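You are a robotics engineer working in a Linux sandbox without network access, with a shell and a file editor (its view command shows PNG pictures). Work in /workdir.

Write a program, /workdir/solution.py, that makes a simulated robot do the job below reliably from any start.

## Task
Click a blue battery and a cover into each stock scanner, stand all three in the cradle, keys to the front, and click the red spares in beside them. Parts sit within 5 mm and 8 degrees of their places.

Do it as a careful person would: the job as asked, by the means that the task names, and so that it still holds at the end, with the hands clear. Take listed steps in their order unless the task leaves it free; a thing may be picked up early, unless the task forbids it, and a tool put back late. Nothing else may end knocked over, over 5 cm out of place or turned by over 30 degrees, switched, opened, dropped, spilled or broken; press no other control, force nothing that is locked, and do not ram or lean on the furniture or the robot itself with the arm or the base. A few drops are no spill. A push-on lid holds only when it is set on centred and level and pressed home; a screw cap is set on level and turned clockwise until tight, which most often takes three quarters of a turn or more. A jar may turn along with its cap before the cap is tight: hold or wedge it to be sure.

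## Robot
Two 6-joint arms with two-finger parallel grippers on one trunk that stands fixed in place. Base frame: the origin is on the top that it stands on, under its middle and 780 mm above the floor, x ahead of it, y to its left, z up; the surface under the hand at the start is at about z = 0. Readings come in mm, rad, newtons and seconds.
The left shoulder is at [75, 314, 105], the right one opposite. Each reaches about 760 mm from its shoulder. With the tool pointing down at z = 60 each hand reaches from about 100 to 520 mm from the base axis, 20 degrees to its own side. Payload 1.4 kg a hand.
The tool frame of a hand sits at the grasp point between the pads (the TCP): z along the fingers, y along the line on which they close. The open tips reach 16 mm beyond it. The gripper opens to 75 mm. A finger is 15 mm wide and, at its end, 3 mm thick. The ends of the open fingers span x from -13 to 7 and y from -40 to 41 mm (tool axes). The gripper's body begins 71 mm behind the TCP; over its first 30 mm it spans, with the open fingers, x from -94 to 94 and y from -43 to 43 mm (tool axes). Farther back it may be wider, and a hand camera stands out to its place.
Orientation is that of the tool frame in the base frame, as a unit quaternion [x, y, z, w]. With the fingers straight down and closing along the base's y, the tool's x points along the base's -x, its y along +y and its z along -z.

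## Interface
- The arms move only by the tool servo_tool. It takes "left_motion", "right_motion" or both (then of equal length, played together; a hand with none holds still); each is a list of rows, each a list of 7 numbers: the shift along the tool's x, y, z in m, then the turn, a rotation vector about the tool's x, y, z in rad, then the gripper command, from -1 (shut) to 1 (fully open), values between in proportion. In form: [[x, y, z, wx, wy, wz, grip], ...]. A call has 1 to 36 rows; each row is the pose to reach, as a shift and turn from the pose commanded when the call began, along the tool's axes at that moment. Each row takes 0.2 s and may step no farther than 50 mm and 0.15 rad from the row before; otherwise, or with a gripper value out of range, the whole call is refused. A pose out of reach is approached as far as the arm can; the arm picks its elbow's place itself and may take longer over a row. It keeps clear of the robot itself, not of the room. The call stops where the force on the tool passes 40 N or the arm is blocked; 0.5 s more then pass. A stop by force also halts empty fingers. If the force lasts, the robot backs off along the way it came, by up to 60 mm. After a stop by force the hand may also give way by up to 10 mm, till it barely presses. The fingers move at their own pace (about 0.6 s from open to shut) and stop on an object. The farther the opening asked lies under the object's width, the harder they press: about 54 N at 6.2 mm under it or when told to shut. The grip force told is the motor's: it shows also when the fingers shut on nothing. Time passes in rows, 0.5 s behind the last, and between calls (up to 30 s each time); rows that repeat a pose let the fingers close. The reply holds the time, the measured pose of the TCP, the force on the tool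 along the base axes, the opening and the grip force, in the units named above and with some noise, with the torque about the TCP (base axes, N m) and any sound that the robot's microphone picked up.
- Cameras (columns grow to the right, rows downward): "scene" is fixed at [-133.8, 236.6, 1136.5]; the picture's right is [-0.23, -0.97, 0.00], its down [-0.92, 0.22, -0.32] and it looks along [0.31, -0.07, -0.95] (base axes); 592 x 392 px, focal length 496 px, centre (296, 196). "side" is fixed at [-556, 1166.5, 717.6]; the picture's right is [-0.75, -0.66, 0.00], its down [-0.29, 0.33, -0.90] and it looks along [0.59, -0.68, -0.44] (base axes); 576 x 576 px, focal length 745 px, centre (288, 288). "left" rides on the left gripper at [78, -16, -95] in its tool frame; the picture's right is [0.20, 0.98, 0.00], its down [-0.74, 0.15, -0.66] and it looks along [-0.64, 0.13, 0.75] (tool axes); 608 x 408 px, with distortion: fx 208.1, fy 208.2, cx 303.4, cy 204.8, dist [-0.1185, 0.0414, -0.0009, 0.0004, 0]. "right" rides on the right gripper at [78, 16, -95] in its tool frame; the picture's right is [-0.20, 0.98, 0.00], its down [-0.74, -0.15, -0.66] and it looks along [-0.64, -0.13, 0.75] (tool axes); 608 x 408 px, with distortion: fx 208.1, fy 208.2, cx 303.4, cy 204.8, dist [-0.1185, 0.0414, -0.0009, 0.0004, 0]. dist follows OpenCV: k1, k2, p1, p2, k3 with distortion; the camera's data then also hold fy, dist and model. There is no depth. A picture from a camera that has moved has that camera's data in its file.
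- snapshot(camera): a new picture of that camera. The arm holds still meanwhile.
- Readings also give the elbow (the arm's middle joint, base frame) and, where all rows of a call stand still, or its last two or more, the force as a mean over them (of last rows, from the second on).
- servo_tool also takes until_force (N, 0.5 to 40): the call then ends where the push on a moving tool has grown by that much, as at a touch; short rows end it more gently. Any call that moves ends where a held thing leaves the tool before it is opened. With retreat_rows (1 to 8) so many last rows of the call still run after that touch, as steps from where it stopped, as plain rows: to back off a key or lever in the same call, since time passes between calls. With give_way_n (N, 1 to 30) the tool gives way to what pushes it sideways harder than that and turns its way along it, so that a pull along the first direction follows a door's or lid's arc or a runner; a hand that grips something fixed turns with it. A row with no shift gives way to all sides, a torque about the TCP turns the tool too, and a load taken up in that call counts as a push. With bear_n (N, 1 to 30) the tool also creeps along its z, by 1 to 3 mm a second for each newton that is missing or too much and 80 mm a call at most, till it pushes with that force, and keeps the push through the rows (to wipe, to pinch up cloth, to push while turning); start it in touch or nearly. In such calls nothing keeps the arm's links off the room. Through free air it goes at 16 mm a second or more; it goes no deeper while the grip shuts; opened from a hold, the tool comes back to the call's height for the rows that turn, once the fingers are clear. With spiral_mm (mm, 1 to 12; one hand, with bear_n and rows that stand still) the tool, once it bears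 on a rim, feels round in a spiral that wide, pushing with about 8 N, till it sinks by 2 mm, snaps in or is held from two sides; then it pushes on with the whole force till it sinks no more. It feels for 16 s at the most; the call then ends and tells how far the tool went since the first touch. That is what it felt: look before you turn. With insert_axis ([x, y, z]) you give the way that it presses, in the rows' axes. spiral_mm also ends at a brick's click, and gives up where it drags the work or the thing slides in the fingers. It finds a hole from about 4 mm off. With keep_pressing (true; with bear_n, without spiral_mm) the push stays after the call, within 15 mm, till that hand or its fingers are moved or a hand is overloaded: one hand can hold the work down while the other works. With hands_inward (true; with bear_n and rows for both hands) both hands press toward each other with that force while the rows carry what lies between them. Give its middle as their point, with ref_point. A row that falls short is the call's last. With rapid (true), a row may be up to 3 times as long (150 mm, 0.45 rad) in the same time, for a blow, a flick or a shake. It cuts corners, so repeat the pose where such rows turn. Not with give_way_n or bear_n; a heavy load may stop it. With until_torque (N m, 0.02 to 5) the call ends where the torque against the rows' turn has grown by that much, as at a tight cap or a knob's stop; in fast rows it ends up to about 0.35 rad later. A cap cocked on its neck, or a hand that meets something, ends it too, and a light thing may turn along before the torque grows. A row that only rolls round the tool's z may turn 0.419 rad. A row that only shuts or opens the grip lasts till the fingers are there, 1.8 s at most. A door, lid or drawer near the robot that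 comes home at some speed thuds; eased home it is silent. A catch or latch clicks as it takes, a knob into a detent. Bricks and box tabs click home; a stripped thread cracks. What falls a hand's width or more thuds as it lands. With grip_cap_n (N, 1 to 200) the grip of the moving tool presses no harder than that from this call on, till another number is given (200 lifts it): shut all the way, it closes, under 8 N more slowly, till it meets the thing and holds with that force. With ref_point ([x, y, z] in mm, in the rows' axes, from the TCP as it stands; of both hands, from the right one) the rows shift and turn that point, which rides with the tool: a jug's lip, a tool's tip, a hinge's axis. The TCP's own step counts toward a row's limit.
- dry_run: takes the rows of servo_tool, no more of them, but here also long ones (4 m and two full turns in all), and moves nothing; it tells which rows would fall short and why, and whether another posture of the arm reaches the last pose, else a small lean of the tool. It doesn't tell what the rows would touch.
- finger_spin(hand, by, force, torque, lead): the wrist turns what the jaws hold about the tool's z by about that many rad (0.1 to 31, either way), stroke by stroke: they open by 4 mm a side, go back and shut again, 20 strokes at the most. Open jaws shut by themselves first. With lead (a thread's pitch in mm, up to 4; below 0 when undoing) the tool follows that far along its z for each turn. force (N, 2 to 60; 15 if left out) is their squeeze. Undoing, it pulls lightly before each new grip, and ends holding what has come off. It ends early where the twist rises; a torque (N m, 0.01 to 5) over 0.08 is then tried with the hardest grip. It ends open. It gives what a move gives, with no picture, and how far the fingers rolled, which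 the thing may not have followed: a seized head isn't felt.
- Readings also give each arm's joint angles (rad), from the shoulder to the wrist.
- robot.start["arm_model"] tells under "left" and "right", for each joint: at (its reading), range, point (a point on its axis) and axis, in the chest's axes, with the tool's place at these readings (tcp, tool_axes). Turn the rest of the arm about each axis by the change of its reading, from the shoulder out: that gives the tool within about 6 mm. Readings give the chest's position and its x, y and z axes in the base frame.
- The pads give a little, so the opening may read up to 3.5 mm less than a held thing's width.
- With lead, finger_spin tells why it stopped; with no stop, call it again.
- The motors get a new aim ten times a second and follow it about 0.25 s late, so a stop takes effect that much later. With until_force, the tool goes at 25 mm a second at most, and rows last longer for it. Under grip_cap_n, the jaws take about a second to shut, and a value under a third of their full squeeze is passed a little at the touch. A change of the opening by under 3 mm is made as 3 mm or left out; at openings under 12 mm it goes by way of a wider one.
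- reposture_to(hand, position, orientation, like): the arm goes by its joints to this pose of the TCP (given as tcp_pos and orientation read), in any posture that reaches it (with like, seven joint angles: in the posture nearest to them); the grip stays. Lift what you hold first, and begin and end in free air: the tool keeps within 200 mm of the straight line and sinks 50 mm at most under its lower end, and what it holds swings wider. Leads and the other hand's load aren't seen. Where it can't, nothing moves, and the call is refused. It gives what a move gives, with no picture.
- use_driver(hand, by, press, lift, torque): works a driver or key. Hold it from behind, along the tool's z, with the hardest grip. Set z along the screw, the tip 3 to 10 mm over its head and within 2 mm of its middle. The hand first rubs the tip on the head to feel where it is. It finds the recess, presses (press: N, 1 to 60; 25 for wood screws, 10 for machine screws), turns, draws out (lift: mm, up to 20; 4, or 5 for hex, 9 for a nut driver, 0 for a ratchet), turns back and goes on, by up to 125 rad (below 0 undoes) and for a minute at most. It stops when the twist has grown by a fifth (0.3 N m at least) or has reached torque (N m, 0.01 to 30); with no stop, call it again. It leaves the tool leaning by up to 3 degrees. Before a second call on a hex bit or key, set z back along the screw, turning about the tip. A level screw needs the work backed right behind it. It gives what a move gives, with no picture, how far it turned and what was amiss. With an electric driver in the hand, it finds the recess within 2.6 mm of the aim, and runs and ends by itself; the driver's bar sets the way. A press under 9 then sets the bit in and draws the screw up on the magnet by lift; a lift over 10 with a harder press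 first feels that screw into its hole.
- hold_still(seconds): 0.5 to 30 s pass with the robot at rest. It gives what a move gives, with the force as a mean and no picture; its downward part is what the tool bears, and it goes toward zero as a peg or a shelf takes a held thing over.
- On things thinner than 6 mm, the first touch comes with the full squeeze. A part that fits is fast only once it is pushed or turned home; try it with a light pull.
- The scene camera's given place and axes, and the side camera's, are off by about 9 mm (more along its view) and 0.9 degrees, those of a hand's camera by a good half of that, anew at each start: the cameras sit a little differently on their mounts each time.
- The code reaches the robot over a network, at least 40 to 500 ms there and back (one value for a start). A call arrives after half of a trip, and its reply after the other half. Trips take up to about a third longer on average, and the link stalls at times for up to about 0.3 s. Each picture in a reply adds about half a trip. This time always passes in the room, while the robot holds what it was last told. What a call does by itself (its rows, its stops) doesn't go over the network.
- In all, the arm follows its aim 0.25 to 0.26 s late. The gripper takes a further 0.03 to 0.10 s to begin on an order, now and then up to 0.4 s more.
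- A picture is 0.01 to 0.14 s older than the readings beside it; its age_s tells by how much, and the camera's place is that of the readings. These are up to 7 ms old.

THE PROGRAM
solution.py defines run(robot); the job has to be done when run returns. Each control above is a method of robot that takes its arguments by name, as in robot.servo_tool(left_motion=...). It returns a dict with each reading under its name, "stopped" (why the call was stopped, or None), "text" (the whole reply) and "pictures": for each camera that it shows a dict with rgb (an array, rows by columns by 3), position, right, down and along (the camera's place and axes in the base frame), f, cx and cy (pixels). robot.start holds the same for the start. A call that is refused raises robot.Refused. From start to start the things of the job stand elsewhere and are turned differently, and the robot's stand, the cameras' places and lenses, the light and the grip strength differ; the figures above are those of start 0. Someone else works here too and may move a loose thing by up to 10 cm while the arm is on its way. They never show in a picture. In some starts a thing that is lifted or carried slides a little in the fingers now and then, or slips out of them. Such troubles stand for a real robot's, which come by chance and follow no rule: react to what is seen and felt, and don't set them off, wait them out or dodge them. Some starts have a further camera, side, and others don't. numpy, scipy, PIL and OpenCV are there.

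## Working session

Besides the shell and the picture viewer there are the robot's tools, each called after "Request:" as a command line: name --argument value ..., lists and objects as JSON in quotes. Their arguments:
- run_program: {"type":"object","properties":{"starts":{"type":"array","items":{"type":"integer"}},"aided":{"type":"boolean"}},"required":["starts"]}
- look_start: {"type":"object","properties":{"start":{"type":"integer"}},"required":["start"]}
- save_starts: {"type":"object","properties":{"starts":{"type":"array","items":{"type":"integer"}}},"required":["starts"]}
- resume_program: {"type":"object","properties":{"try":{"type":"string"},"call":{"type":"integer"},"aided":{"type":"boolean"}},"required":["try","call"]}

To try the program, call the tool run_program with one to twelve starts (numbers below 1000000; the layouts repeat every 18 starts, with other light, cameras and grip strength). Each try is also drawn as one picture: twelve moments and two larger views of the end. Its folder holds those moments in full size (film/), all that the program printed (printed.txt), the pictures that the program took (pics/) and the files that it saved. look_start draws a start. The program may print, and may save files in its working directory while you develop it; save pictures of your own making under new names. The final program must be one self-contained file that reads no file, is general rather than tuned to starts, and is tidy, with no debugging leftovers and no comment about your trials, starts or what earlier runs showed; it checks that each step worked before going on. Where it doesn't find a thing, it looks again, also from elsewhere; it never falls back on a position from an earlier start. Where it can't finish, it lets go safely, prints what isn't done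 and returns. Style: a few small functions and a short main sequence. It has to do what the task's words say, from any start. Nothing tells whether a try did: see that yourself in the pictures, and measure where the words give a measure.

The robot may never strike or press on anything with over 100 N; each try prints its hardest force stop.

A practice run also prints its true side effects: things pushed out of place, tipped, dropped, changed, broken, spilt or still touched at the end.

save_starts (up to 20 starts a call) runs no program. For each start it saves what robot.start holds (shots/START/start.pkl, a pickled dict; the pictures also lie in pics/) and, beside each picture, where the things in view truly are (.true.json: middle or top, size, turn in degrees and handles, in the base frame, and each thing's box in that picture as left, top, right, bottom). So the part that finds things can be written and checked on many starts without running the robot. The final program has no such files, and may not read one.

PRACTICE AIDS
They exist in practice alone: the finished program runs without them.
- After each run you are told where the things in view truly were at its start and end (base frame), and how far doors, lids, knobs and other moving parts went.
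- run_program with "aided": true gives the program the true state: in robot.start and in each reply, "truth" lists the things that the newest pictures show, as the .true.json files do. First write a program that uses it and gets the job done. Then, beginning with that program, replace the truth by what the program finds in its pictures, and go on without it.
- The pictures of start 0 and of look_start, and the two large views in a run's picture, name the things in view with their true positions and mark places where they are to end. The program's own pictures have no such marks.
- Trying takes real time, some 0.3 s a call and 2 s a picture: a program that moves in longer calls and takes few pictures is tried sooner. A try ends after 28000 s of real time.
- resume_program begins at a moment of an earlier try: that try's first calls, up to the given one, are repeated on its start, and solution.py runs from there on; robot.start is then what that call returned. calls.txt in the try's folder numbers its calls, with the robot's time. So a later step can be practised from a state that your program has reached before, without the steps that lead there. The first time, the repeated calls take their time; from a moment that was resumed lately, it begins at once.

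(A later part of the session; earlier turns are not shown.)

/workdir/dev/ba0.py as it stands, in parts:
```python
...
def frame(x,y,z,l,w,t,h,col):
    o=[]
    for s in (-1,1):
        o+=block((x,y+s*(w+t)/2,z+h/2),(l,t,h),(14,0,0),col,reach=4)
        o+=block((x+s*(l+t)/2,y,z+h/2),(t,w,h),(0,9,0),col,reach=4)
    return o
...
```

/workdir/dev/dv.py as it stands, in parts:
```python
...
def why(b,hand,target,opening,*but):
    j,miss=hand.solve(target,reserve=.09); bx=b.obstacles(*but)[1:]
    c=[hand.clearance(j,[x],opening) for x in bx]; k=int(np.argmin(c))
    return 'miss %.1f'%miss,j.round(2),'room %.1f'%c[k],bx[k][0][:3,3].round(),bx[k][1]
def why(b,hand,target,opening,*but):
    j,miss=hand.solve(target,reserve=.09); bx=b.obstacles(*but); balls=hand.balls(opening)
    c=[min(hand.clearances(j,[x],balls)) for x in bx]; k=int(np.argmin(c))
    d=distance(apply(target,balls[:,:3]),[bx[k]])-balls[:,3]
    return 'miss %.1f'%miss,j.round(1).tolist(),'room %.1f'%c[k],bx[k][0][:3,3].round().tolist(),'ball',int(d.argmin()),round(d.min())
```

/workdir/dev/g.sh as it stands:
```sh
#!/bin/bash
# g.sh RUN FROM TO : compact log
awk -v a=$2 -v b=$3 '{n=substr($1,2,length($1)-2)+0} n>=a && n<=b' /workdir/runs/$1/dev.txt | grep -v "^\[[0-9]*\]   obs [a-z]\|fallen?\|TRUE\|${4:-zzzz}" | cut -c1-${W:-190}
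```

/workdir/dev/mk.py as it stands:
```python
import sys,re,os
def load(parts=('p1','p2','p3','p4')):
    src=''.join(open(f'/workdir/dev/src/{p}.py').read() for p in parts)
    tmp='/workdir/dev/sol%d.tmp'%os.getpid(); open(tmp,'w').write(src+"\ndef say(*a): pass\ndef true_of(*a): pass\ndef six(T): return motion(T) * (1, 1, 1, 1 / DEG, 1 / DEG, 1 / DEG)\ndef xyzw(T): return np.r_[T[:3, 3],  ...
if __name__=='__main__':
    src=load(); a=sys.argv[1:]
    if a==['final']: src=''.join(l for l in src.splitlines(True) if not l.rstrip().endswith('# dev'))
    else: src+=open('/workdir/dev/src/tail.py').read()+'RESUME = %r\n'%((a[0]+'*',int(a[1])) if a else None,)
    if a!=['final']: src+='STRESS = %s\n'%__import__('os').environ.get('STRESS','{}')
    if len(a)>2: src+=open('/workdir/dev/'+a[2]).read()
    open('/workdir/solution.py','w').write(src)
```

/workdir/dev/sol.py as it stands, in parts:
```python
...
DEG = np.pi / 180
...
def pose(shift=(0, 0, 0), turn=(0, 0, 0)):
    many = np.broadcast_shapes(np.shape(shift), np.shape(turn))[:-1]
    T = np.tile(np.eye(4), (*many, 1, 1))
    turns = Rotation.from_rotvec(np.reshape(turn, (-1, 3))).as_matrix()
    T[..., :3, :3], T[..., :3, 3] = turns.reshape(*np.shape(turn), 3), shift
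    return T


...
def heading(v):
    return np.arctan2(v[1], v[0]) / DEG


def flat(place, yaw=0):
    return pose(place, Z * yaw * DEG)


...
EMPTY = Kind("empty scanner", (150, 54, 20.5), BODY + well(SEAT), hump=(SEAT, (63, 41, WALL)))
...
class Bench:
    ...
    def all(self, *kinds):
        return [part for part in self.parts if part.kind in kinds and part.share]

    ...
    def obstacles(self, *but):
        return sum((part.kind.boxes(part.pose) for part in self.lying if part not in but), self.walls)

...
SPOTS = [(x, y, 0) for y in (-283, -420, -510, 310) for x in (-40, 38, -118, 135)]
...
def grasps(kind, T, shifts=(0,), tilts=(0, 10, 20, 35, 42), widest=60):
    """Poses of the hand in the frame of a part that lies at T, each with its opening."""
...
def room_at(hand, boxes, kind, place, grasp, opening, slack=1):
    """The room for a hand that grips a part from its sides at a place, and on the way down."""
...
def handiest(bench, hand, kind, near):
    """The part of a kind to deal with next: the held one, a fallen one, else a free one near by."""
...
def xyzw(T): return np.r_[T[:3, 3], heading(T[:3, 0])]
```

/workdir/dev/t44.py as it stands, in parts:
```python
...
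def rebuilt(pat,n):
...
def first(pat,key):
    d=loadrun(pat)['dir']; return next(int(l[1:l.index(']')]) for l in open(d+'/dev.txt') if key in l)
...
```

```bash
cd /workdir/runs; grep -H "lay anew" 028_*/dev.txt | cut -c1-80; cd ../dev; export PYTHONPATH=.:$PYTHONPATH OMP_NUM_THREADS=1; python3 - <<'E'
from t44 import *
for pat in ('028_start44','028_start49'):
    b=rebuilt(pat,first(pat,'STEP lay_out')); h=b.left
    p=handiest(b,h,EMPTY,h.base); print(pat,[xyzw(q.pose).round().tolist() for q in b.all(EMPTY)],xyzw(p.pose).round())
    goals=[b.frame@flat(s,-90) for s in SPOTS[:3]]; bx=b.obstacles(p)
    for g,o in list(grasps(EMPTY,p.pose,(0,-20,20)))[:18]:
        r=room_at(h,bx,EMPTY,p.pose,g,o)
        print(g[:3,3].round(),round(heading(-g[:3,0])),round(np.arccos(-g[2,2])/DEG),round(r),[round(room_at(h,bx,EMPTY,G,g,o)) for G in goals], why(b,h,p.pose@g,o,p)[:5] if r<2 else '')
E
```

```text
028_start44/dev.txt:[13] lay anew left 0 24
028_start45/dev.txt:[416] lay anew left 90 160
028_start45/dev.txt:[447] lay anew left 45 160
028_start45/dev.txt:[476] lay anew right 0 13
028_start49/dev.txt:[17] lay anew left 0 25
028_start44 [[218.0, 570.0, 7.0, -154.0], [430.0, 540.0, 7.0, 3.0], [428.0, 641.0, 5.0, -2.0]] [ 218.  570.    7. -154.]
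[ 0.  0. 18.] 0 0 -99 [5, 5, 5] ('miss 64.8', [-1.3, 0.1, 2.1, 0.9, 1.4, 2.0], 'room 86.6', [251.0, 271.0, 16.0], 'ball')
[ 0.  0. 18.] 180 0 5 [-99, -99, -99] 
[-20.   0.  18.] 0 0 -99 [5, 5, 5] ('miss 72.5', [-1.3, 0.2, 2.0, 0.9, 1.4, 2.0], 'room 90.3', [584.0, 941.0, 50.0], 'ball')
[-20.   0.  18.] 180 0 5 [-99, -99, -99] 
[20.  0. 18.] 0 0 -99 [5, 5, 5] ('miss 56.6', [-1.4, 0.1, 2.2, 0.9, 1.5, 2.0], 'room 79.7', [251.0, 271.0, 16.0], 'ball')
[20.  0. 18.] 180 0 5 [-99, -99, -99] 
[ 0.  0. 18.] 0 10 -99 [5, 5, 5] ('miss 76.7', [-1.3, 0.2, 2.0, 1.0, 1.5, 2.0], 'room 91.6', [251.0, 271.0, 16.0], 'ball')
[ 0.  0. 18.] 180 10 5 [-99, -99, -99] 
[-20.   0.  18.] 0 10 -99 [5, 5, 5] ('miss 83.8', [-1.3, 0.3, 1.9, 1.1, 1.5, 2.0], 'room 76.7', [584.0, 941.0, 50.0], 'ball')
[-20.   0.  18.] 180 10 5 [-99, -99, -99] 
[20.  0. 18.] 0 10 -99 [5, 5, 5] ('miss 69.2', [-1.3, 0.2, 2.1, 1.0, 1.6, 2.0], 'room 83.8', [251.0, 271.0, 16.0], 'ball')
[20.  0. 18.] 180 10 5 [-99, -99, -99] 
[ 0.  0. 19.] 0 20 -99 [5, 5, 5] ('miss 89.7', [-1.3, 0.3, 1.9, 1.2, 1.7, 2.0], 'room 83.7', [584.0, 941.0, 50.0], 'ball')
[ 0.  0. 19.] 180 20 5 [-99, -99, -99] 
[-20.   0.  19.] 0 20 -99 [5, 5, 5] ('miss 96.2', [-1.2, 0.4, 1.8, 1.2, 1.6, 2.0], 'room 66.3', [584.0, 941.0, 50.0], 'ball')
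[-20.   0.  19.] 180 20 5 [-99, -99, -99] 
[20.  0. 19.] 0 20 -99 [5, 5, 5] ('miss 82.8', [-1.3, 0.2, 2.0, 1.1, 1.7, 2.0], 'room 87.9', [251.0, 271.0, 16.0], 'ball')
[20.  0. 19.] 180 20 5 [-99, -99, -99] 
028_start49 [[229.0, 568.0, 8.0, -121.0], [411.0, 635.0, 5.0, -4.0], [412.0, 534.0, 6.0, 2.0]] [ 229.  568.    8. -121.]
[ 0.  0. 18.] 0 0 -99 [5, 5, 5] ('miss 154.6', [-0.4, 0.1, 2.2, 0.9, 1.9, -2.0], 'room -1.9', [472.0, 270.0, 99.0], 'ball')
[ 0.  0. 18.] 180 0 5 [-99, -99, -99] 
[-20.   0.  18.] 0 0 -99 [5, 5, 5] ('miss 160.5', [-0.5, 0.2, 2.1, 0.9, 1.9, -2.0], 'room -16.6', [472.0, 270.0, 99.0], 'ball')
[-20.   0.  18.] 180 0 5 [-99, -99, -99] 
[20.  0. 18.] 0 0 -99 [5, 5, 5] ('miss 147.9', [-0.4, 0.0, 2.3, 0.9, 1.9, -2.0], 'room -2.7', [236.0, 269.0, 15.0], 'ball')
[20.  0. 18.] 180 0 5 [-99, -99, -99] 
[ 0.  0. 18.] 0 10 -99 [5, 5, 5] ('miss 164.3', [-0.5, 0.2, 2.1, 1.1, 1.8, -2.0], 'room -13.3', [472.0, 270.0, 99.0], 'ball')
[ 0.  0. 18.] 180 10 5 [-99, -99, -99] 
[-20.   0.  18.] 0 10 -99 [5, 5, 5] ('miss 169.4', [-0.5, 0.3, 2.0, 1.1, 1.8, -2.0], 'room -26.9', [472.0, 270.0, 99.0], 'ball')
[-20.   0.  18.] 180 10 5 [-99, -99, -99] 
[20.  0. 18.] 0 10 -99 [5, 5, 5] ('miss 158.5', [-0.4, 0.1, 2.2, 1.0, 1.8, -2.0], 'room -0.7', [236.0, 328.0, 29.0], 'ball')
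[20.  0. 18.] 180 10 5 [-99, -99, -99] 
[ 0.  0. 19.] 0 20 -99 [5, 5, 5] ('miss 174.4', [-0.5, 0.3, 1.9, 1.2, 1.7, -2.0], 'room -25.4', [472.0, 270.0, 99.0], 'ball')
[ 0.  0. 19.] 180 20 5 [-99, -99, -99] 
[-20.   0.  19.] 0 20 -99 [5, 5, 5] ('miss 178.8', [-0.6, 0.4, 1.8, 1.3, 1.7, -2.0], 'room -23.6', [472.0, 270.0, 99.0], 'ball')
[-20.   0.  19.] 180 20 5 [-99, -99, -99] 
[20.  0. 19.] 0 20 -99 [5, 5, 5] ('miss 169.4', [-0.5, 0.2, 2.0, 1.2, 1.7, -2.0], 'room -11.8', [472.0, 270.0, 99.0], 'ball')
[20.  0. 19.] 180 20 5 [-99, -99, -99] 
```

```bash
cd /workdir/runs; grep -H "REJECTED" 028_*/dev.txt | grep -v start47 | cut -c1-170 | head -30; cd ../dev; export PYTHONPATH=.:$PYTHONPATH OMP_NUM_THREADS=1; (timeout 500 python3 t77.py '028_start4[2-6]' > /tmp/o1 2>&1 &  timeout 500 python3 t77.py '028_start5*' > /tmp/o2 2>&1; wait); cat /tmp/o1 /tmp/o2 | sed "s/'[0-9]* right arm has no room wher [^']*-[12][0-9][0-9]   [78][0-9]\]'//g" | cut -c1-300
```

```text
028_start44/dev.txt:[13]   obs REJECTED red spare [ 394.  -153.9    6.9    5.4] miss [ 5.6 -1.8 -1.6  6.2 -1.5  0.6] chi 28
028_start46/dev.txt:[41]   obs REJECTED empty scanner [417.1 538.3   4.6   2.4] miss [-78.1  15.6   1.7   0.7   0.7  -0.1] chi 381
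028_start49/dev.txt:[112]   obs REJECTED empty scanner [411.8 636.9   5.3  -3.3] miss [-88.4 -29.    3.2   1.1   0.7  -0.5] chi 617
028_start42 rows 1405 1416 24s ['40:42>49 6s', '111:48>44 8s', , ]
028_start43 rows 1522 1541 27s ['35:41>56 8s', '103:48>59 9s']
028_start44 rows 1535 1535 23s ['98:49>57 4s', '107:46>46 3s', '136:51>51 6s', , ]
028_start45 rows 2154 2125 28s ['42:41>51 4s', '69:49>51 3s', '112:48>59 6s', , , '438 left arm has no free way [215 570  86]->[206 534 192]']
028_start46 rows 1401 1413 25s ['38:41>54 5s', '89:49>47 8s', , ]
028_start50 rows 1606 1627 28s ['74:48>50 4s', '116:49>50 8s']
028_start51 rows 1436 1450 18s ['116:51>53 5s', , ]
028_start52 rows 1446 1456 22s ['60:61>60 7s', '99:51>54 3s', , ]
028_start53 rows 1452 1439 22s ['35:76>54 5s', '65:47>46 4s', '76:47>46 3s', ]
```

```bash
cd /workdir/dev; W=170 ./g.sh 028_start46 36 52 "inhand"; echo; W=170 ./g.sh 028_start49 104 120 "inhand"
```

```text
[36] locate empty scanner 1.00 180
[36] STEP lay_out
[36] slide left drags [-91.3  27.6   0. ] [-27.7   9.1  35.4   2.8 163.7 -21.6]
[41] locate empty scanner 0.20 -72
[41]   obs REJECTED empty scanner [417.1 538.3   4.6   2.4] miss [-78.1  15.6   1.7   0.7   0.7  -0.1] chi 381
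[41] take left empty scanner [  0.    0.   19.8   0.  145.    0. ] 65.0
[44] locate empty scanner 0.98 164
[46] track empty scanner 0.88
[48]     left t=118 {'until_force': 12} p [347.3, 559.4, 32.8] F [-0.4, -0.5, 0.2] w 64.5 | 
[50] grasp empty scanner 0 [ 0.3  0.   0.6  0.1 -0.3 -0.3]

[104]     left t=226 {'until_force': 8} p [281.4, -27.1, 29.3] F [-0.5, 1.7, -0.3] w 53.6 | stopped in row 3 (left hand): TOUCH
[104] put [274.9 -13.9   7.1 -89.7] [  0.   0. 100.] [-0.3 -0.3  1.  -0.   0.3 -0.3]
[107] locate empty scanner 0.88 150
[107] STEP lay_out
[107] slide left drags [-91.6 -26.3   0. ] [-27.8  -5.   36.    0.  165.    0. ]
[112] locate empty scanner 0.14 -112
[112]   obs REJECTED empty scanner [411.8 636.9   5.3  -3.3] miss [-88.4 -29.    3.2   1.1   0.7  -0.5] chi 617
[112] take left empty scanner [  0.   0.  18.   0. 180.   0.] 65.0
[115] locate empty scanner 1.00 180
[119] track empty scanner 0.83
```

```bash
cd /workdir/dev; export PYTHONPATH=.:$PYTHONPATH; cp -r src src_c10; python3 mk.py; python3 -m py_compile ../solution.py && tail -3 ../solution.py
```

```text
        _pk.dump(dict(start=st, log=_LOG, states=_STATES), open('log.pkl', 'wb'))
RESUME = None
STRESS = {}
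```

Request:
run_program --starts '[54,55,56,57,58,59,60,61,62,63,64,65]'

```text
start 54: the program ran to its end; ended at 1072 s after 624 calls; force stops 0; side effects: none; picture: runs/031_start54/film.png
truly, at the start (base frame, mm): stock scanner middle [425.0, 535.0, 21.0], turned -88.0 degrees; stock scanner middle [423.0, 635.0, 21.0], turned -93.0 degrees; stock scanner middle [204.0, 570.0, 21.0], turned -84.0 degrees; scanner battery middle [217.0, -160.0, 15.0], turned -87.0 degrees; scanner battery middle [219.0, -240.0, 15.0], turned -94.0 degrees; scanner battery middle [291.0, -174.0, 15.0], turned 49.0 degrees; spare battery middle [301.0, -240.0, 18.0], turned -92.0 degrees; spare battery middle [381.0, -160.0, 18.0], turned -85.0 degrees; battery cover middle [381.0, -245.0, 17.0], turned -90.0 degrees; battery cover middle [467.0, -162.0, 17.0], turned -90.0 degrees; battery cover middle [469.0, -245.0, 17.0], turned -90.0 degrees; rubber stamp middle [250.0, -320.0, 39.0], turned -90.0 degrees; price checker middle [612.0, -345.0, 104.0], turned -90.0 degrees; block of goods-in forms middle [265.0, -460.0, 5.0], turned -90.0 degrees; scanner cradle middle [243.0, 270.0, 30.0], turned -90.0 degrees; ticket printer switch middle [525.0, -524.0, 103.0], slid to 0.0 (shut 0.0, open 14.0)
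truly, at the end (base frame, mm): stock scanner middle [246.0, 330.0, 95.0], turned -90.0 degrees; stock scanner middle [249.0, 255.0, 95.0], turned -90.0 degrees; stock scanner middle [246.0, 405.0, 95.0], turned -90.0 degrees; scanner battery middle [261.0, 330.0, 107.0], turned 90.0 degrees; scanner battery middle [260.0, 405.0, 107.0], turned 90.0 degrees; spare battery middle [243.0, 120.0, 30.0], turned 90.0 degrees; spare battery middle [243.0, 182.0, 30.0], turned -90.0 degrees; battery cover middle [263.0, 330.0, 107.0], turned 90.0 degrees; battery cover middle [266.0, 255.0, 106.0], turned 90.0 degrees; battery cover middle [262.0, 405.0, 107.0], turned 90.0 degrees; rubber stamp middle [250.0, -320.0, 39.0], turned -90.0 degrees; block of goods-in forms middle [265.0, -460.0, 5.0], turned -90.0 degrees; scanner cradle middle [243.0, 270.0, 30.0], turned -90.0 degrees; price checker switch middle [610.0, -338.0, 210.0], slid to 0.0 (shut 0.0, open 14.0); price checker middle [612.0, -345.0, 104.0], turned -90.0 degrees; lab beaker middle [395.0, 725.0, 48.0], turned -180.0 degrees
truly, parts that move: ticket printer switch slides from 0 (shut) to 14 (open) mm: 0 at the start, 0 to 0 on the way, 0 at the end; price checker switch slides from 0 (shut) to 14 (open) mm: 0 at the start, 0 to 0 on the way, 0 at the end; flip lid turns from 0 (shut) to 165 (open) degrees: -0 at the start, -0 to -0 on the way, 0 at the end; flip lid turns from 0 (shut) to 165 (open) degrees: 0 at the start, 0 to 0 on the way, 0 at the end; flip lid turns from 0 (shut) to 165 (open) degrees: 0 at the start, 0 to 0 on the way, 0 at the end; kitchen scale tare button slides from 0 (shut) to 2 (open) mm: -0 at the start, -0 to -0 on the way, -0 at the end; top drawer unit drawer slides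 from 0 (shut) to 455 (open) mm: 0 at the start, 0 to 0 on the way, 0 at the end
blue battery [ 228. -241.] on 0 True 22
blue battery [ 226. -161.] on 2 True 14
blue battery [ 297. -174.] on 1 True 14
cover [ 385. -246.] on 0 False 30
cover [ 385. -246.] on 1 False 30
cover [ 385. -246.] on 2 True 14
cover [ 476. -247.] on 1 False 30
cover [ 476. -247.] on 0 True 6
cover [ 474. -164.] on 1 True 6
red spare [ 310. -241.] on 3 True 14
red spare [ 388. -160.] on 3 True 22
All done.

start 55: the program ran to its end; ended at 1137 s after 579 calls; force stops 0; side effects: none; picture: runs/031_start55/film.png
truly, at the start (base frame, mm): stock scanner middle [425.0, 485.0, 21.0], turned -88.0 degrees; stock scanner middle [423.0, 585.0, 21.0], turned -93.0 degrees; stock scanner middle [207.0, 516.0, 21.0], turned 53.0 degrees; scanner battery middle [217.0, -210.0, 15.0], turned -87.0 degrees; scanner battery middle [219.0, -290.0, 15.0], turned -94.0 degrees; scanner battery middle [281.0, -229.0, 15.0], turned 8.0 degrees; spare battery middle [301.0, -290.0, 18.0], turned -92.0 degrees; spare battery middle [381.0, -210.0, 18.0], turned -85.0 degrees; battery cover middle [381.0, -295.0, 17.0], turned -90.0 degrees; battery cover middle [467.0, -212.0, 17.0], turned -90.0 degrees; battery cover middle [469.0, -295.0, 17.0], turned -90.0 degrees; scanner cradle middle [243.0, 220.0, 30.0], turned -90.0 degrees; leaflet middle [430.0, 224.0, 133.0], turned -89.0 degrees; kit board middle [345.0, 150.0, 4.0], turned -90.0 degrees; rubber stamp middle [250.0, -370.0, 39.0], turned -90.0 degrees; price checker middle [612.0, -395.0, 104.0], turned -90.0 degrees
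truly, at the end (base frame, mm): stock scanner middle [250.0, 280.0, 95.0], turned -90.0 degrees; stock scanner middle [249.0, 206.0, 95.0], turned -90.0 degrees; stock scanner middle [250.0, 356.0, 95.0], turned -90.0 degrees; scanner battery middle [264.0, 206.0, 106.0], turned 90.0 degrees; scanner battery middle [265.0, 356.0, 106.0], turned 90.0 degrees; scanner battery middle [265.0, 280.0, 106.0], turned 90.0 degrees; spare battery middle [243.0, 70.0, 30.0], turned 90.0 degrees; spare battery middle [243.0, 132.0, 30.0], turned -90.0 degrees; battery cover middle [267.0, 280.0, 106.0], turned 90.0 degrees; battery cover middle [266.0, 206.0, 106.0], turned 90.0 degrees; battery cover middle [267.0, 356.0, 106.0], turned 90.0 degrees; rubber stamp middle [250.0, -370.0, 39.0], turned -90.0 degrees; block of goods-in forms middle [265.0, -510.0, 5.0], turned -90.0 degrees; lab beaker middle [395.0, 675.0, 48.0], turned -180.0 degrees; scanner cradle middle [243.0, 220.0, 30.0], turned -90.0 degrees; price checker switch middle [610.0, -388.0, 210.0], slid to 0.0 (shut 0.0, open 14.0)
truly, parts that move: price checker switch slides from 0 (shut) to 14 (open) mm: 0 at the start, 0 to 0 on the way, 0 at the end; flip lid turns from 0 (shut) to 165 (open) degrees: -0 at the start, -0 to -0 on the way, -0 at the end; flip lid turns from 0 (shut) to 165 (open) degrees: -0 at the start, -0 to -0 on the way, -0 at the end; kitchen scale tare button slides from 0 (shut) to 2 (open) mm: -0 at the start, -0 to -0 on the way, -0 at the end; flip lid turns from 0 (shut) to 165 (open) degrees: 0 at the start, 0 to 0 on the way, 0 at the end
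lay_out: the empty scanner is not in the fingers
blue battery [ 217. -289.] on 0 True 6
blue battery [ 217. -210.] on 2 True 22
blue battery [ 279. -228.] on 1 True 6
cover [ 380. -297.] on 1 True 22
cover [ 469. -298.] on 0 True 6
cover [ 466. -215.] on 2 True 6
red spare [ 301. -291.] on 3 True 6
red spare [ 380. -210.] on 3 True 14
All done.

start 56: the program ran to its end; ended at 1151 s after 664 calls; force stops 0; side effects: none; picture: runs/031_start56/film.png
truly, at the start (base frame, mm): stock scanner middle [425.0, 535.0, 21.0], turned -88.0 degrees; stock scanner middle [400.0, 636.0, 21.0], turned -89.0 degrees; stock scanner middle [252.0, 602.0, 21.0], turned -4.0 degrees; scanner battery middle [229.0, -144.0, 15.0], turned 19.0 degrees; scanner battery middle [219.0, -240.0, 15.0], turned -94.0 degrees; scanner battery middle [299.0, -160.0, 15.0], turned -88.0 degrees; spare battery middle [301.0, -240.0, 18.0], turned -92.0 degrees; spare battery middle [381.0, -160.0, 18.0], turned -85.0 degrees; battery cover middle [381.0, -245.0, 17.0], turned -90.0 degrees; battery cover middle [486.0, -162.0, 17.0], turned 119.0 degrees; battery cover middle [469.0, -245.0, 17.0], turned -90.0 degrees; rubber stamp middle [250.0, -320.0, 39.0], turned -90.0 degrees; price checker middle [612.0, -345.0, 104.0], turned -90.0 degrees; block of goods-in forms middle [265.0, -460.0, 5.0], turned -90.0 degrees; scanner cradle middle [243.0, 270.0, 30.0], turned -90.0 degrees; ticket printer switch middle [525.0, -524.0, 103.0], slid to 0.0 (shut 0.0, open 14.0)
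truly, at the end (base frame, mm): stock scanner middle [246.0, 330.0, 95.0], turned -90.0 degrees; stock scanner middle [247.0, 256.0, 95.0], turned -90.0 degrees; stock scanner middle [245.0, 405.0, 95.0], turned -90.0 degrees; scanner battery middle [262.0, 256.0, 107.0], turned -90.0 degrees; scanner battery middle [260.0, 330.0, 107.0], turned 90.0 degrees; scanner battery middle [259.0, 405.0, 107.0], turned 90.0 degrees; spare battery middle [243.0, 120.0, 30.0], turned -90.0 degrees; spare battery middle [243.0, 182.0, 30.0], turned -89.0 degrees; battery cover middle [262.0, 330.0, 107.0], turned 90.0 degrees; battery cover middle [264.0, 256.0, 107.0], turned -90.0 degrees; battery cover middle [261.0, 405.0, 107.0], turned 90.0 degrees; rubber stamp middle [250.0, -320.0, 39.0], turned -90.0 degrees; block of goods-in forms middle [265.0, -460.0, 5.0], turned -90.0 degrees; scanner cradle middle [243.0, 270.0, 30.0], turned -90.0 degrees; price checker middle [612.0, -345.0, 104.0], turned -90.0 degrees; lab beaker middle [395.0, 725.0, 48.0], turned -180.0 degrees
truly, parts that move: ticket printer switch slides from 0 (shut) to 14 (open) mm: 0 at the start, 0 to 0 on the way, 0 at the end; price checker switch slides from 0 (shut) to 14 (open) mm: 0 at the start, 0 to 0 on the way, 0 at the end; flip lid turns from 0 (shut) to 165 (open) degrees: -0 at the start, -0 to -0 on the way, 0 at the end; kitchen scale tare button slides from 0 (shut) to 2 (open) mm: -0 at the start, -0 to -0 on the way, -0 at the end; flip lid turns from 0 (shut) to 165 (open) degrees: 0 at the start, 0 to 0 on the way, 0 at the end; flip lid turns from 0 (shut) to 165 (open) degrees: 0 at the start, 0 to 0 on the way, 0 at the end
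blue battery [ 216. -244.] on 2 True 14
fit: the blue battery is not where it was
blue battery [ 217. -190.] on 1 True 6
blue battery [ 296. -164.] on 0 True 6
cover [ 377. -248.] on 2 True 22
cover [ 466. -248.] on 0 True 14
cover [ 482. -164.] on 1 True 14
red spare [ 297. -242.] on 3 True 14
add_spare: the red spare is not in the fingers
add_spare: the red spare is not in the fingers
red spare [228. 181.] on 3 True 6
All done.

start 57: the program ran to its end; ended at 1536 s after 896 calls; force stops 0; side effects: none; picture: runs/031_start57/film.png
truly, at the start (base frame, mm): stock scanner middle [425.0, 535.0, 21.0], turned -88.0 degrees; stock scanner middle [423.0, 635.0, 21.0], turned -93.0 degrees; stock scanner middle [263.0, 585.0, 21.0], turned -89.0 degrees; scanner battery middle [217.0, -160.0, 15.0], turned -87.0 degrees; scanner battery middle [219.0, -240.0, 15.0], turned -94.0 degrees; scanner battery middle [299.0, -160.0, 15.0], turned -88.0 degrees; spare battery middle [301.0, -240.0, 18.0], turned -92.0 degrees; spare battery middle [381.0, -160.0, 18.0], turned -85.0 degrees; battery cover middle [381.0, -245.0, 17.0], turned -90.0 degrees; battery cover middle [467.0, -162.0, 17.0], turned -90.0 degrees; battery cover middle [469.0, -245.0, 17.0], turned -90.0 degrees; rubber stamp middle [250.0, -320.0, 39.0], turned -90.0 degrees; price checker middle [612.0, -345.0, 104.0], turned -90.0 degrees; scanner cradle middle [243.0, 270.0, 30.0], turned -90.0 degrees; block of goods-in forms middle [265.0, -460.0, 5.0], turned -90.0 degrees; ticket printer switch middle [525.0, -524.0, 103.0], slid to 0.0 (shut 0.0, open 14.0)
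truly, at the end (base frame, mm): stock scanner middle [246.0, 329.0, 95.0], turned -90.0 degrees; stock scanner middle [249.0, 255.0, 95.0], turned -90.0 degrees; stock scanner middle [246.0, 406.0, 95.0], turned -90.0 degrees; scanner battery middle [260.0, 406.0, 107.0], turned 90.0 degrees; scanner battery middle [261.0, 329.0, 107.0], turned 90.0 degrees; spare battery middle [243.0, 120.0, 30.0], turned 90.0 degrees; spare battery middle [243.0, 182.0, 30.0], turned -90.0 degrees; battery cover middle [263.0, 329.0, 107.0], turned 90.0 degrees; battery cover middle [267.0, 255.0, 106.0], turned 90.0 degrees; battery cover middle [262.0, 406.0, 107.0], turned 90.0 degrees; rubber stamp middle [250.0, -320.0, 39.0], turned -90.0 degrees; block of goods-in forms middle [265.0, -460.0, 5.0], turned -90.0 degrees; scanner cradle middle [243.0, 270.0, 30.0], turned -90.0 degrees; price checker switch middle [610.0, -338.0, 210.0], slid to 0.0 (shut 0.0, open 14.0); price checker middle [612.0, -345.0, 104.0], turned -90.0 degrees; ticket printer switch middle [525.0, -524.0, 103.0], slid to 0.0 (shut 0.0, open 14.0)
truly, parts that move: ticket printer switch slides from 0 (shut) to 14 (open) mm: 0 at the start, 0 to 0 on the way, 0 at the end; price checker switch slides from 0 (shut) to 14 (open) mm: 0 at the start, 0 to 0 on the way, 0 at the end; flip lid turns from 0 (shut) to 165 (open) degrees: -0 at the start, -0 to -0 on the way, 0 at the end; kitchen scale tare button slides from 0 (shut) to 2 (open) mm: -0 at the start, -0 to -0 on the way, -0 at the end; flip lid turns from 0 (shut) to 165 (open) degrees: 0 at the start, 0 to 0 on the way, 0 at the end; flip lid turns from 0 (shut) to 165 (open) degrees: 0 at the start, 0 to 0 on the way, 0 at the end
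lay_out: the empty scanner is not in the fingers
blue battery [ 217. -239.] on 0 True 14
fit: the blue battery is not in the fingers
blue battery [377.  -4.] on 1 True 14
blue battery [ 296. -158.] on 2 True 22
cover [ 375. -241.] on 1 False 30
cover [ 375. -241.] on 2 True 14
cover [ 465. -241.] on 1 False 30
cover [ 465. -241.] on 0 False 30
fit: the cover does not click
cover [ 465. -241.] on 0 True 22
cover [ 462. -157.] on 1 True 14
stand: the scanner with cover is not in the fingers
stand: the scanner does not go into its pocket
red spare [ 373. -233.] on 3 True 6
red spare [ 376. -157.] on 3 True 6
All done.

start 58: the program ran to its end; ended at 1102 s after 605 calls; force stops 0; side effects: none; picture: runs/031_start58/film.png
truly, at the start (base frame, mm): stock scanner middle [425.0, 535.0, 21.0], turned -88.0 degrees; stock scanner middle [423.0, 635.0, 21.0], turned -93.0 degrees; stock scanner middle [208.0, 576.0, 21.0], turned -149.0 degrees; scanner battery middle [228.0, -149.0, 15.0], turned 92.0 degrees; scanner battery middle [206.0, -241.0, 15.0], turned -31.0 degrees; scanner battery middle [299.0, -160.0, 15.0], turned -88.0 degrees; spare battery middle [301.0, -240.0, 18.0], turned -92.0 degrees; spare battery middle [381.0, -160.0, 18.0], turned -85.0 degrees; battery cover middle [389.0, -243.0, 17.0], turned 11.0 degrees; battery cover middle [482.0, -151.0, 17.0], turned 27.0 degrees; battery cover middle [469.0, -245.0, 17.0], turned -90.0 degrees; rubber stamp middle [250.0, -320.0, 39.0], turned -90.0 degrees; price checker middle [612.0, -345.0, 104.0], turned -90.0 degrees; scanner cradle middle [243.0, 270.0, 30.0], turned -90.0 degrees; block of goods-in forms middle [265.0, -460.0, 5.0], turned -90.0 degrees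; ticket printer switch middle [525.0, -524.0, 103.0], slid to 0.0 (shut 0.0, open 14.0)
truly, at the end (base frame, mm): stock scanner middle [246.0, 330.0, 95.0], turned -90.0 degrees; stock scanner middle [245.0, 256.0, 95.0], turned -91.0 degrees; stock scanner middle [246.0, 405.0, 95.0], turned -90.0 degrees; scanner battery middle [261.0, 405.0, 107.0], turned -90.0 degrees; scanner battery middle [260.0, 255.0, 107.0], turned 89.0 degrees; scanner battery middle [260.0, 330.0, 107.0], turned 90.0 degrees; spare battery middle [243.0, 120.0, 30.0], turned 90.0 degrees; spare battery middle [243.0, 182.0, 30.0], turned -90.0 degrees; battery cover middle [262.0, 330.0, 107.0], turned 90.0 degrees; battery cover middle [262.0, 255.0, 107.0], turned 89.0 degrees; battery cover middle [263.0, 405.0, 107.0], turned 90.0 degrees; rubber stamp middle [250.0, -320.0, 39.0], turned -90.0 degrees; block of goods-in forms middle [265.0, -460.0, 5.0], turned -90.0 degrees; scanner cradle middle [243.0, 270.0, 30.0], turned -90.0 degrees; lab beaker middle [395.0, 725.0, 48.0], turned -180.0 degrees; price checker switch middle [610.0, -338.0, 210.0], slid to 0.0 (shut 0.0, open 14.0)
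truly, parts that move: ticket printer switch slides from 0 (shut) to 14 (open) mm: 0 at the start, 0 to 0 on the way, 0 at the end; price checker switch slides from 0 (shut) to 14 (open) mm: 0 at the start, 0 to 0 on the way, 0 at the end; flip lid turns from 0 (shut) to 165 (open) degrees: -0 at the start, -0 to -0 on the way, 0 at the end; kitchen scale tare button slides from 0 (shut) to 2 (open) mm: -0 at the start, -0 to -0 on the way, -0 at the end; flip lid turns from 0 (shut) to 165 (open) degrees: 0 at the start, 0 to 0 on the way, 0 at the end; flip lid turns from 0 (shut) to 165 (open) degrees: 0 at the start, 0 to 0 on the way, 0 at the end; top drawer unit drawer slides from 0 (shut) to 455 (open) mm: 0 at the start, 0 to 0 on the way, 0 at the end
blue battery [ 213. -241.] on 1 True 14
blue battery [ 234. -150.] on 0 True 14
blue battery [ 305. -160.] on 2 True 6
cover [ 396. -239.] on 0 False 30
cover [ 396. -239.] on 2 True 14
cover [ 476. -241.] on 0 True 14
cover [ 487. -146.] on 1 True 14
add_spare: the red spare is not in the fingers
red spare [ 322. -212.] on 3 True 14
red spare [ 386. -154.] on 3 True 22
All done.

start 59: the program ran to its end; ended at 1063 s after 598 calls; force stops 0; side effects: none; picture: runs/031_start59/film.png
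truly, at the start (base frame, mm): stock scanner middle [425.0, 535.0, 21.0], turned -88.0 degrees; stock scanner middle [423.0, 635.0, 21.0], turned -93.0 degrees; stock scanner middle [203.0, 600.0, 21.0], turned -48.0 degrees; scanner battery middle [217.0, -160.0, 15.0], turned -87.0 degrees; scanner battery middle [229.0, -236.0, 15.0], turned -150.0 degrees; scanner battery middle [303.0, -170.0, 15.0], turned 87.0 degrees; spare battery middle [301.0, -240.0, 18.0], turned -92.0 degrees; spare battery middle [381.0, -160.0, 18.0], turned -85.0 degrees; battery cover middle [381.0, -245.0, 17.0], turned -90.0 degrees; battery cover middle [467.0, -162.0, 17.0], turned -90.0 degrees; battery cover middle [469.0, -245.0, 17.0], turned -90.0 degrees; rubber stamp middle [250.0, -320.0, 39.0], turned -90.0 degrees; price checker middle [612.0, -345.0, 104.0], turned -90.0 degrees; block of goods-in forms middle [265.0, -460.0, 5.0], turned -90.0 degrees; scanner cradle middle [243.0, 270.0, 30.0], turned -90.0 degrees; ticket printer switch middle [525.0, -524.0, 103.0], slid to 0.0 (shut 0.0, open 14.0)
truly, at the end (base frame, mm): stock scanner middle [246.0, 330.0, 95.0], turned -90.0 degrees; stock scanner middle [246.0, 255.0, 95.0], turned -90.0 degrees; stock scanner middle [246.0, 404.0, 95.0], turned -90.0 degrees; scanner battery middle [261.0, 255.0, 107.0], turned 90.0 degrees; scanner battery middle [261.0, 404.0, 107.0], turned -90.0 degrees; spare battery middle [243.0, 120.0, 30.0], turned -90.0 degrees; spare battery middle [243.0, 182.0, 30.0], turned -90.0 degrees; battery cover middle [263.0, 330.0, 107.0], turned 90.0 degrees; battery cover middle [263.0, 255.0, 107.0], turned 90.0 degrees; battery cover middle [263.0, 404.0, 107.0], turned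 90.0 degrees; rubber stamp middle [250.0, -320.0, 39.0], turned -90.0 degrees; block of goods-in forms middle [265.0, -460.0, 5.0], turned -90.0 degrees; scanner cradle middle [243.0, 270.0, 30.0], turned -90.0 degrees; price checker switch middle [610.0, -338.0, 210.0], slid to 0.0 (shut 0.0, open 14.0); price checker middle [612.0, -345.0, 104.0], turned -90.0 degrees; lab beaker middle [395.0, 725.0, 48.0], turned -180.0 degrees
truly, parts that move: ticket printer switch slides from 0 (shut) to 14 (open) mm: 0 at the start, 0 to 0 on the way, 0 at the end; price checker switch slides from 0 (shut) to 14 (open) mm: 0 at the start, 0 to 0 on the way, 0 at the end; flip lid turns from 0 (shut) to 165 (open) degrees: -0 at the start, -0 to -0 on the way, 0 at the end; flip lid turns from 0 (shut) to 165 (open) degrees: -0 at the start, -0 to -0 on the way, -0 at the end; flip lid turns from 0 (shut) to 165 (open) degrees: -0 at the start, -0 to -0 on the way, -0 at the end; flip lid turns from 0 (shut) to 165 (open) degrees: 0 at the start, 0 to 0 on the way, 0 at the end; flip lid turns from 0 (shut) to 165 (open) degrees: 0 at the start, 0 to 0 on the way, 0 at the end; kitchen scale tare button slides from 0 (shut) to 2 (open) mm: -0 at the start, -0 to -0 on the way, -0 at the end
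blue battery [ 229. -237.] on 0 True 6
blue battery [ 220. -163.] on 1 True 14
blue battery [ 307. -177.] on 2 True 14
cover [ 381. -253.] on 1 False 30
cover [ 381. -253.] on 2 True 14
cover [ 471. -255.] on 0 True 22
cover [ 471. -171.] on 1 True 6
red spare [ 304. -247.] on 3 True 6
red spare [ 384. -165.] on 3 True 6
All done.

start 60: the program ran to its end; ended at 1280 s after 601 calls; force stops 0; side effects: none; picture: runs/031_start60/film.png
truly, at the start (base frame, mm): stock scanner middle [425.0, 535.0, 21.0], turned -88.0 degrees; stock scanner middle [423.0, 635.0, 21.0], turned -93.0 degrees; stock scanner middle [263.0, 585.0, 21.0], turned -89.0 degrees; scanner battery middle [217.0, -160.0, 15.0], turned -87.0 degrees; scanner battery middle [219.0, -240.0, 15.0], turned -94.0 degrees; scanner battery middle [289.0, -153.0, 15.0], turned 94.0 degrees; spare battery middle [301.0, -240.0, 18.0], turned -92.0 degrees; spare battery middle [381.0, -160.0, 18.0], turned -85.0 degrees; battery cover middle [381.0, -245.0, 17.0], turned -90.0 degrees; battery cover middle [467.0, -162.0, 17.0], turned -90.0 degrees; battery cover middle [469.0, -245.0, 17.0], turned -90.0 degrees; rubber stamp middle [250.0, -320.0, 39.0], turned -90.0 degrees; price checker middle [612.0, -345.0, 104.0], turned -90.0 degrees; block of goods-in forms middle [265.0, -460.0, 5.0], turned -90.0 degrees; scanner cradle middle [243.0, 270.0, 30.0], turned -90.0 degrees; shampoo bottle middle [655.0, -181.0, 160.0], turned -88.0 degrees
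truly, at the end (base frame, mm): stock scanner middle [246.0, 330.0, 95.0], turned -90.0 degrees; stock scanner middle [246.0, 256.0, 95.0], turned -90.0 degrees; stock scanner middle [246.0, 404.0, 95.0], turned -90.0 degrees; scanner battery middle [260.0, 330.0, 107.0], turned 90.0 degrees; scanner battery middle [261.0, 256.0, 107.0], turned -90.0 degrees; spare battery middle [243.0, 120.0, 30.0], turned 90.0 degrees; spare battery middle [243.0, 182.0, 30.0], turned -90.0 degrees; battery cover middle [262.0, 330.0, 107.0], turned 90.0 degrees; battery cover middle [263.0, 256.0, 107.0], turned 90.0 degrees; battery cover middle [262.0, 404.0, 107.0], turned 90.0 degrees; rubber stamp middle [250.0, -320.0, 39.0], turned -90.0 degrees; block of goods-in forms middle [265.0, -460.0, 5.0], turned -90.0 degrees; scanner cradle middle [243.0, 270.0, 30.0], turned -90.0 degrees; price checker switch middle [610.0, -338.0, 210.0], slid to 0.0 (shut 0.0, open 14.0); price checker middle [612.0, -345.0, 104.0], turned -90.0 degrees; lab beaker middle [395.0, 725.0, 48.0], turned -180.0 degrees
truly, parts that move: ticket printer switch slides from 0 (shut) to 14 (open) mm: 0 at the start, 0 to 0 on the way, 0 at the end; price checker switch slides from 0 (shut) to 14 (open) mm: 0 at the start, 0 to 0 on the way, 0 at the end; flip lid turns from 0 (shut) to 165 (open) degrees: -0 at the start, -0 to -0 on the way, 0 at the end; flip lid turns from 0 (shut) to 165 (open) degrees: -0 at the start, -0 to -0 on the way, -0 at the end; flip lid turns from 0 (shut) to 165 (open) degrees: -0 at the start, -0 to -0 on the way, -0 at the end; kitchen scale tare button slides from 0 (shut) to 2 (open) mm: -0 at the start, -0 to -0 on the way, -0 at the end; flip lid turns from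 0 (shut) to 165 (open) degrees: 0 at the start, 0 to 0 on the way, 0 at the end; flip lid turns from 0 (shut) to 165 (open) degrees: 0 at the start, 0 to 0 on the way, 0 at the end
blue battery [ 218. -244.] on 2 True 14
blue battery [ 218. -166.] on 0 True 14
blue battery [ 289. -162.] on 1 True 22
cover [ 376. -256.] on 0 False 30
cover [ 376. -256.] on 1 False 30
cover [ 376. -256.] on 2 True 14
cover [ 467. -259.] on 0 True 14
cover [ 466. -176.] on 1 True 14
red spare [ 298. -249.] on 3 True 14
red spare [ 380. -171.] on 3 True 14
All done.

start 61: the program ran to its end; ended at 1246 s after 658 calls; force stops 0; side effects: none; picture: runs/031_start61/film.png
truly, at the start (base frame, mm): stock scanner middle [425.0, 535.0, 21.0], turned -88.0 degrees; stock scanner middle [423.0, 635.0, 21.0], turned -93.0 degrees; stock scanner middle [263.0, 585.0, 21.0], turned -89.0 degrees; scanner battery middle [217.0, -160.0, 15.0], turned -87.0 degrees; scanner battery middle [219.0, -240.0, 15.0], turned -94.0 degrees; scanner battery middle [286.0, -145.0, 15.0], turned 10.0 degrees; spare battery middle [301.0, -240.0, 18.0], turned -92.0 degrees; spare battery middle [381.0, -160.0, 18.0], turned -85.0 degrees; battery cover middle [381.0, -245.0, 17.0], turned -90.0 degrees; battery cover middle [468.0, -153.0, 17.0], turned -36.0 degrees; battery cover middle [469.0, -245.0, 17.0], turned -90.0 degrees; rubber stamp middle [250.0, -320.0, 39.0], turned -90.0 degrees; price checker middle [612.0, -345.0, 104.0], turned -90.0 degrees; block of goods-in forms middle [265.0, -460.0, 5.0], turned -90.0 degrees; scanner cradle middle [243.0, 270.0, 30.0], turned -90.0 degrees; ticket printer switch middle [525.0, -524.0, 103.0], slid to 0.0 (shut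 0.0, open 14.0)
truly, at the end (base frame, mm): stock scanner middle [246.0, 329.0, 95.0], turned -90.0 degrees; stock scanner middle [250.0, 255.0, 95.0], turned -90.0 degrees; stock scanner middle [248.0, 405.0, 95.0], turned -90.0 degrees; scanner battery middle [261.0, 329.0, 107.0], turned 90.0 degrees; scanner battery middle [263.0, 405.0, 107.0], turned 90.0 degrees; spare battery middle [243.0, 120.0, 30.0], turned 91.0 degrees; spare battery middle [243.0, 182.0, 30.0], turned -90.0 degrees; battery cover middle [263.0, 329.0, 107.0], turned 90.0 degrees; battery cover middle [267.0, 256.0, 105.0], turned 90.0 degrees; battery cover middle [265.0, 405.0, 107.0], turned 90.0 degrees; rubber stamp middle [250.0, -320.0, 39.0], turned -90.0 degrees; block of goods-in forms middle [265.0, -460.0, 5.0], turned -90.0 degrees; scanner cradle middle [243.0, 270.0, 30.0], turned -90.0 degrees; lab beaker middle [395.0, 725.0, 48.0], turned -180.0 degrees; price checker switch middle [610.0, -338.0, 210.0], slid to 0.0 (shut 0.0, open 14.0); price checker middle [612.0, -345.0, 104.0], turned -90.0 degrees
truly, parts that move: ticket printer switch slides from 0 (shut) to 14 (open) mm: 0 at the start, 0 to 0 on the way, 0 at the end; price checker switch slides from 0 (shut) to 14 (open) mm: 0 at the start, 0 to 0 on the way, 0 at the end; flip lid turns from 0 (shut) to 165 (open) degrees: -0 at the start, -0 to -0 on the way, 0 at the end; kitchen scale tare button slides from 0 (shut) to 2 (open) mm: -0 at the start, -0 to -0 on the way, -0 at the end; flip lid turns from 0 (shut) to 165 (open) degrees: 0 at the start, 0 to 0 on the way, 0 at the end; flip lid turns from 0 (shut) to 165 (open) degrees: 0 at the start, 0 to 0 on the way, 0 at the end; top drawer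 unit drawer slides from 0 (shut) to 455 (open) mm: 0 at the start, 0 to 0 on the way, 0 at the end
blue battery [ 241. -242.] on 0 True 6
blue battery [ 239. -162.] on 3 True 22
fit: the blue battery is not in the fingers
blue battery [ 307. -147.] on 1 True 14
cover [ 401. -244.] on 1 False 30
cover [ 401. -244.] on 3 True 22
cover [ 491. -244.] on 1 False 30
cover [ 491. -244.] on 0 True 6
cover [ 491. -150.] on 1 True 6
red spare [ 324. -241.] on 2 True 14
red spare [ 403. -157.] on 2 True 14
All done.

start 62: the program ran to its end; ended at 1835 s after 863 calls; force stops 1, the hardest at 42 N; side effects: none; picture: runs/031_start62/film.png
truly, at the start (base frame, mm): stock scanner middle [425.0, 535.0, 21.0], turned -88.0 degrees; stock scanner middle [423.0, 635.0, 21.0], turned -93.0 degrees; stock scanner middle [213.0, 569.0, 21.0], turned 115.0 degrees; scanner battery middle [217.0, -160.0, 15.0], turned -87.0 degrees; scanner battery middle [219.0, -240.0, 15.0], turned -94.0 degrees; scanner battery middle [299.0, -160.0, 15.0], turned -88.0 degrees; spare battery middle [301.0, -240.0, 18.0], turned -92.0 degrees; spare battery middle [381.0, -160.0, 18.0], turned -85.0 degrees; battery cover middle [381.0, -245.0, 17.0], turned -90.0 degrees; battery cover middle [467.0, -162.0, 17.0], turned -90.0 degrees; battery cover middle [469.0, -245.0, 17.0], turned -90.0 degrees; rubber stamp middle [250.0, -320.0, 39.0], turned -90.0 degrees; price checker middle [612.0, -345.0, 104.0], turned -90.0 degrees; block of goods-in forms middle [265.0, -460.0, 5.0], turned -90.0 degrees; scanner cradle middle [243.0, 270.0, 30.0], turned -90.0 degrees; ticket printer switch middle [525.0, -524.0, 103.0], slid to 0.0 (shut 0.0, open 14.0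)
truly, at the end (base frame, mm): stock scanner middle [246.0, 331.0, 95.0], turned -90.0 degrees; stock scanner middle [250.0, 257.0, 95.0], turned -90.0 degrees; stock scanner middle [248.0, 406.0, 95.0], turned -90.0 degrees; scanner battery middle [265.0, 257.0, 106.0], turned 90.0 degrees; scanner battery middle [263.0, 406.0, 107.0], turned 90.0 degrees; spare battery middle [242.0, 121.0, 30.0], turned 90.0 degrees; spare battery middle [243.0, 183.0, 30.0], turned 89.0 degrees; battery cover middle [262.0, 331.0, 107.0], turned 90.0 degrees; battery cover middle [267.0, 258.0, 105.0], turned 90.0 degrees; battery cover middle [265.0, 406.0, 107.0], turned 90.0 degrees; rubber stamp middle [250.0, -320.0, 39.0], turned -90.0 degrees; block of goods-in forms middle [265.0, -460.0, 5.0], turned -90.0 degrees; scanner cradle middle [243.0, 271.0, 30.0], turned -90.0 degrees; ticket printer switch middle [525.0, -524.0, 103.0], slid to 0.0 (shut 0.0, open 14.0); lab beaker middle [395.0, 725.0, 48.0], turned -180.0 degrees; price checker switch middle [610.0, -338.0, 210.0], slid to 0.0 (shut 0.0, open 14.0)
truly, parts that move: ticket printer switch slides from 0 (shut) to 14 (open) mm: 0 at the start, 0 to 0 on the way, 0 at the end; price checker switch slides from 0 (shut) to 14 (open) mm: 0 at the start, 0 to 0 on the way, 0 at the end; kitchen scale tare button slides from 0 (shut) to 2 (open) mm: -0 at the start, -0 to -0 on the way, -0 at the end; flip lid turns from 0 (shut) to 165 (open) degrees: 0 at the start, 0 to 0 on the way, 0 at the end
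blue battery [ 237. -238.] on 1 True 14
blue battery [ 234. -159.] on 2 True 14
blue battery [ 316. -157.] on 0 True 6
cover [ 397. -239.] on 1 False 30
cover [ 397. -239.] on 2 True 22
cover [ 488. -239.] on 1 False 30
cover [ 488. -239.] on 0 True 14
cover [ 485. -156.] on 1 True 22
stand: the scanner with cover is not in the fingers
stand: no hand can get a look at the place
stand: no hand can get a look at the place
stand: no hand can get a look at the place
stand: no hand can get a look at the place
stand: no hand can get a look at the place
stand: no hand can get a look at the place
stand: no hand can get a look at the place
stand: no hand can get a look at the place
add_spare: the red spare is not in the fingers
red spare [315. -12.] on 3 True 22
red spare [ 407. -177.] on 3 False 30
add_spare: the red spare does not click
red spare [ 407. -177.] on 3 False 30
add_spare: the red spare does not click
red spare [ 407. -177.] on 3 False 30
add_spare: the red spare does not click
red spare [215. -13.] on 3 True 22
All done.

start 63: the program ran to its end; ended at 1149 s after 613 calls; force stops 0; side effects: none; picture: runs/031_start63/film.png
truly, at the start (base frame, mm): stock scanner middle [425.0, 535.0, 21.0], turned -88.0 degrees; stock scanner middle [423.0, 635.0, 21.0], turned -93.0 degrees; stock scanner middle [217.0, 601.0, 21.0], turned 53.0 degrees; scanner battery middle [217.0, -160.0, 15.0], turned -87.0 degrees; scanner battery middle [226.0, -231.0, 15.0], turned 154.0 degrees; scanner battery middle [314.0, -143.0, 15.0], turned 12.0 degrees; spare battery middle [301.0, -240.0, 18.0], turned -92.0 degrees; spare battery middle [381.0, -160.0, 18.0], turned -85.0 degrees; battery cover middle [371.0, -243.0, 17.0], turned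 8.0 degrees; battery cover middle [467.0, -162.0, 17.0], turned -90.0 degrees; battery cover middle [469.0, -245.0, 17.0], turned -90.0 degrees; rubber stamp middle [250.0, -320.0, 39.0], turned -90.0 degrees; price checker middle [612.0, -345.0, 104.0], turned -90.0 degrees; block of goods-in forms middle [265.0, -460.0, 5.0], turned -90.0 degrees; scanner cradle middle [243.0, 270.0, 30.0], turned -90.0 degrees; ticket printer switch middle [525.0, -524.0, 103.0], slid to 0.0 (shut 0.0, open 14.0)
truly, at the end (base frame, mm): stock scanner middle [250.0, 329.0, 95.0], turned -90.0 degrees; stock scanner middle [250.0, 256.0, 95.0], turned -90.0 degrees; stock scanner middle [246.0, 405.0, 95.0], turned -90.0 degrees; scanner battery middle [265.0, 329.0, 106.0], turned 90.0 degrees; scanner battery middle [265.0, 256.0, 106.0], turned -90.0 degrees; scanner battery middle [261.0, 405.0, 107.0], turned 90.0 degrees; spare battery middle [243.0, 120.0, 30.0], turned 90.0 degrees; spare battery middle [243.0, 182.0, 30.0], turned -90.0 degrees; battery cover middle [267.0, 329.0, 106.0], turned 90.0 degrees; battery cover middle [267.0, 256.0, 106.0], turned 90.0 degrees; battery cover middle [263.0, 405.0, 107.0], turned 90.0 degrees; rubber stamp middle [250.0, -320.0, 39.0], turned -90.0 degrees; block of goods-in forms middle [265.0, -460.0, 5.0], turned -90.0 degrees; scanner cradle middle [243.0, 270.0, 30.0], turned -90.0 degrees; price checker switch middle [610.0, -338.0, 210.0], slid to 0.0 (shut 0.0, open 14.0); price checker middle [612.0, -345.0, 104.0], turned -90.0 degrees
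truly, parts that move: ticket printer switch slides from 0 (shut) to 14 (open) mm: 0 at the start, 0 to 0 on the way, 0 at the end; price checker switch slides from 0 (shut) to 14 (open) mm: 0 at the start, 0 to 0 on the way, 0 at the end; kitchen scale tare button slides from 0 (shut) to 2 (open) mm: -0 at the start, -0 to -0 on the way, -0 at the end; flip lid turns from 0 (shut) to 165 (open) degrees: 0 at the start, 0 to 0 on the way, 0 at the end; flip lid turns from 0 (shut) to 165 (open) degrees: 0 at the start, 0 to 0 on the way, 0 at the end; flip lid turns from 0 (shut) to 165 (open) degrees: 0 at the start, 0 to 0 on the way, 0 at the end
blue battery [ 240. -231.] on 1 True 6
blue battery [ 232. -162.] on 2 True 14
blue battery [ 327. -142.] on 0 True 14
cover [ 387. -238.] on 0 False 30
cover [ 387. -238.] on 2 True 14
cover [ 485. -241.] on 1 False 30
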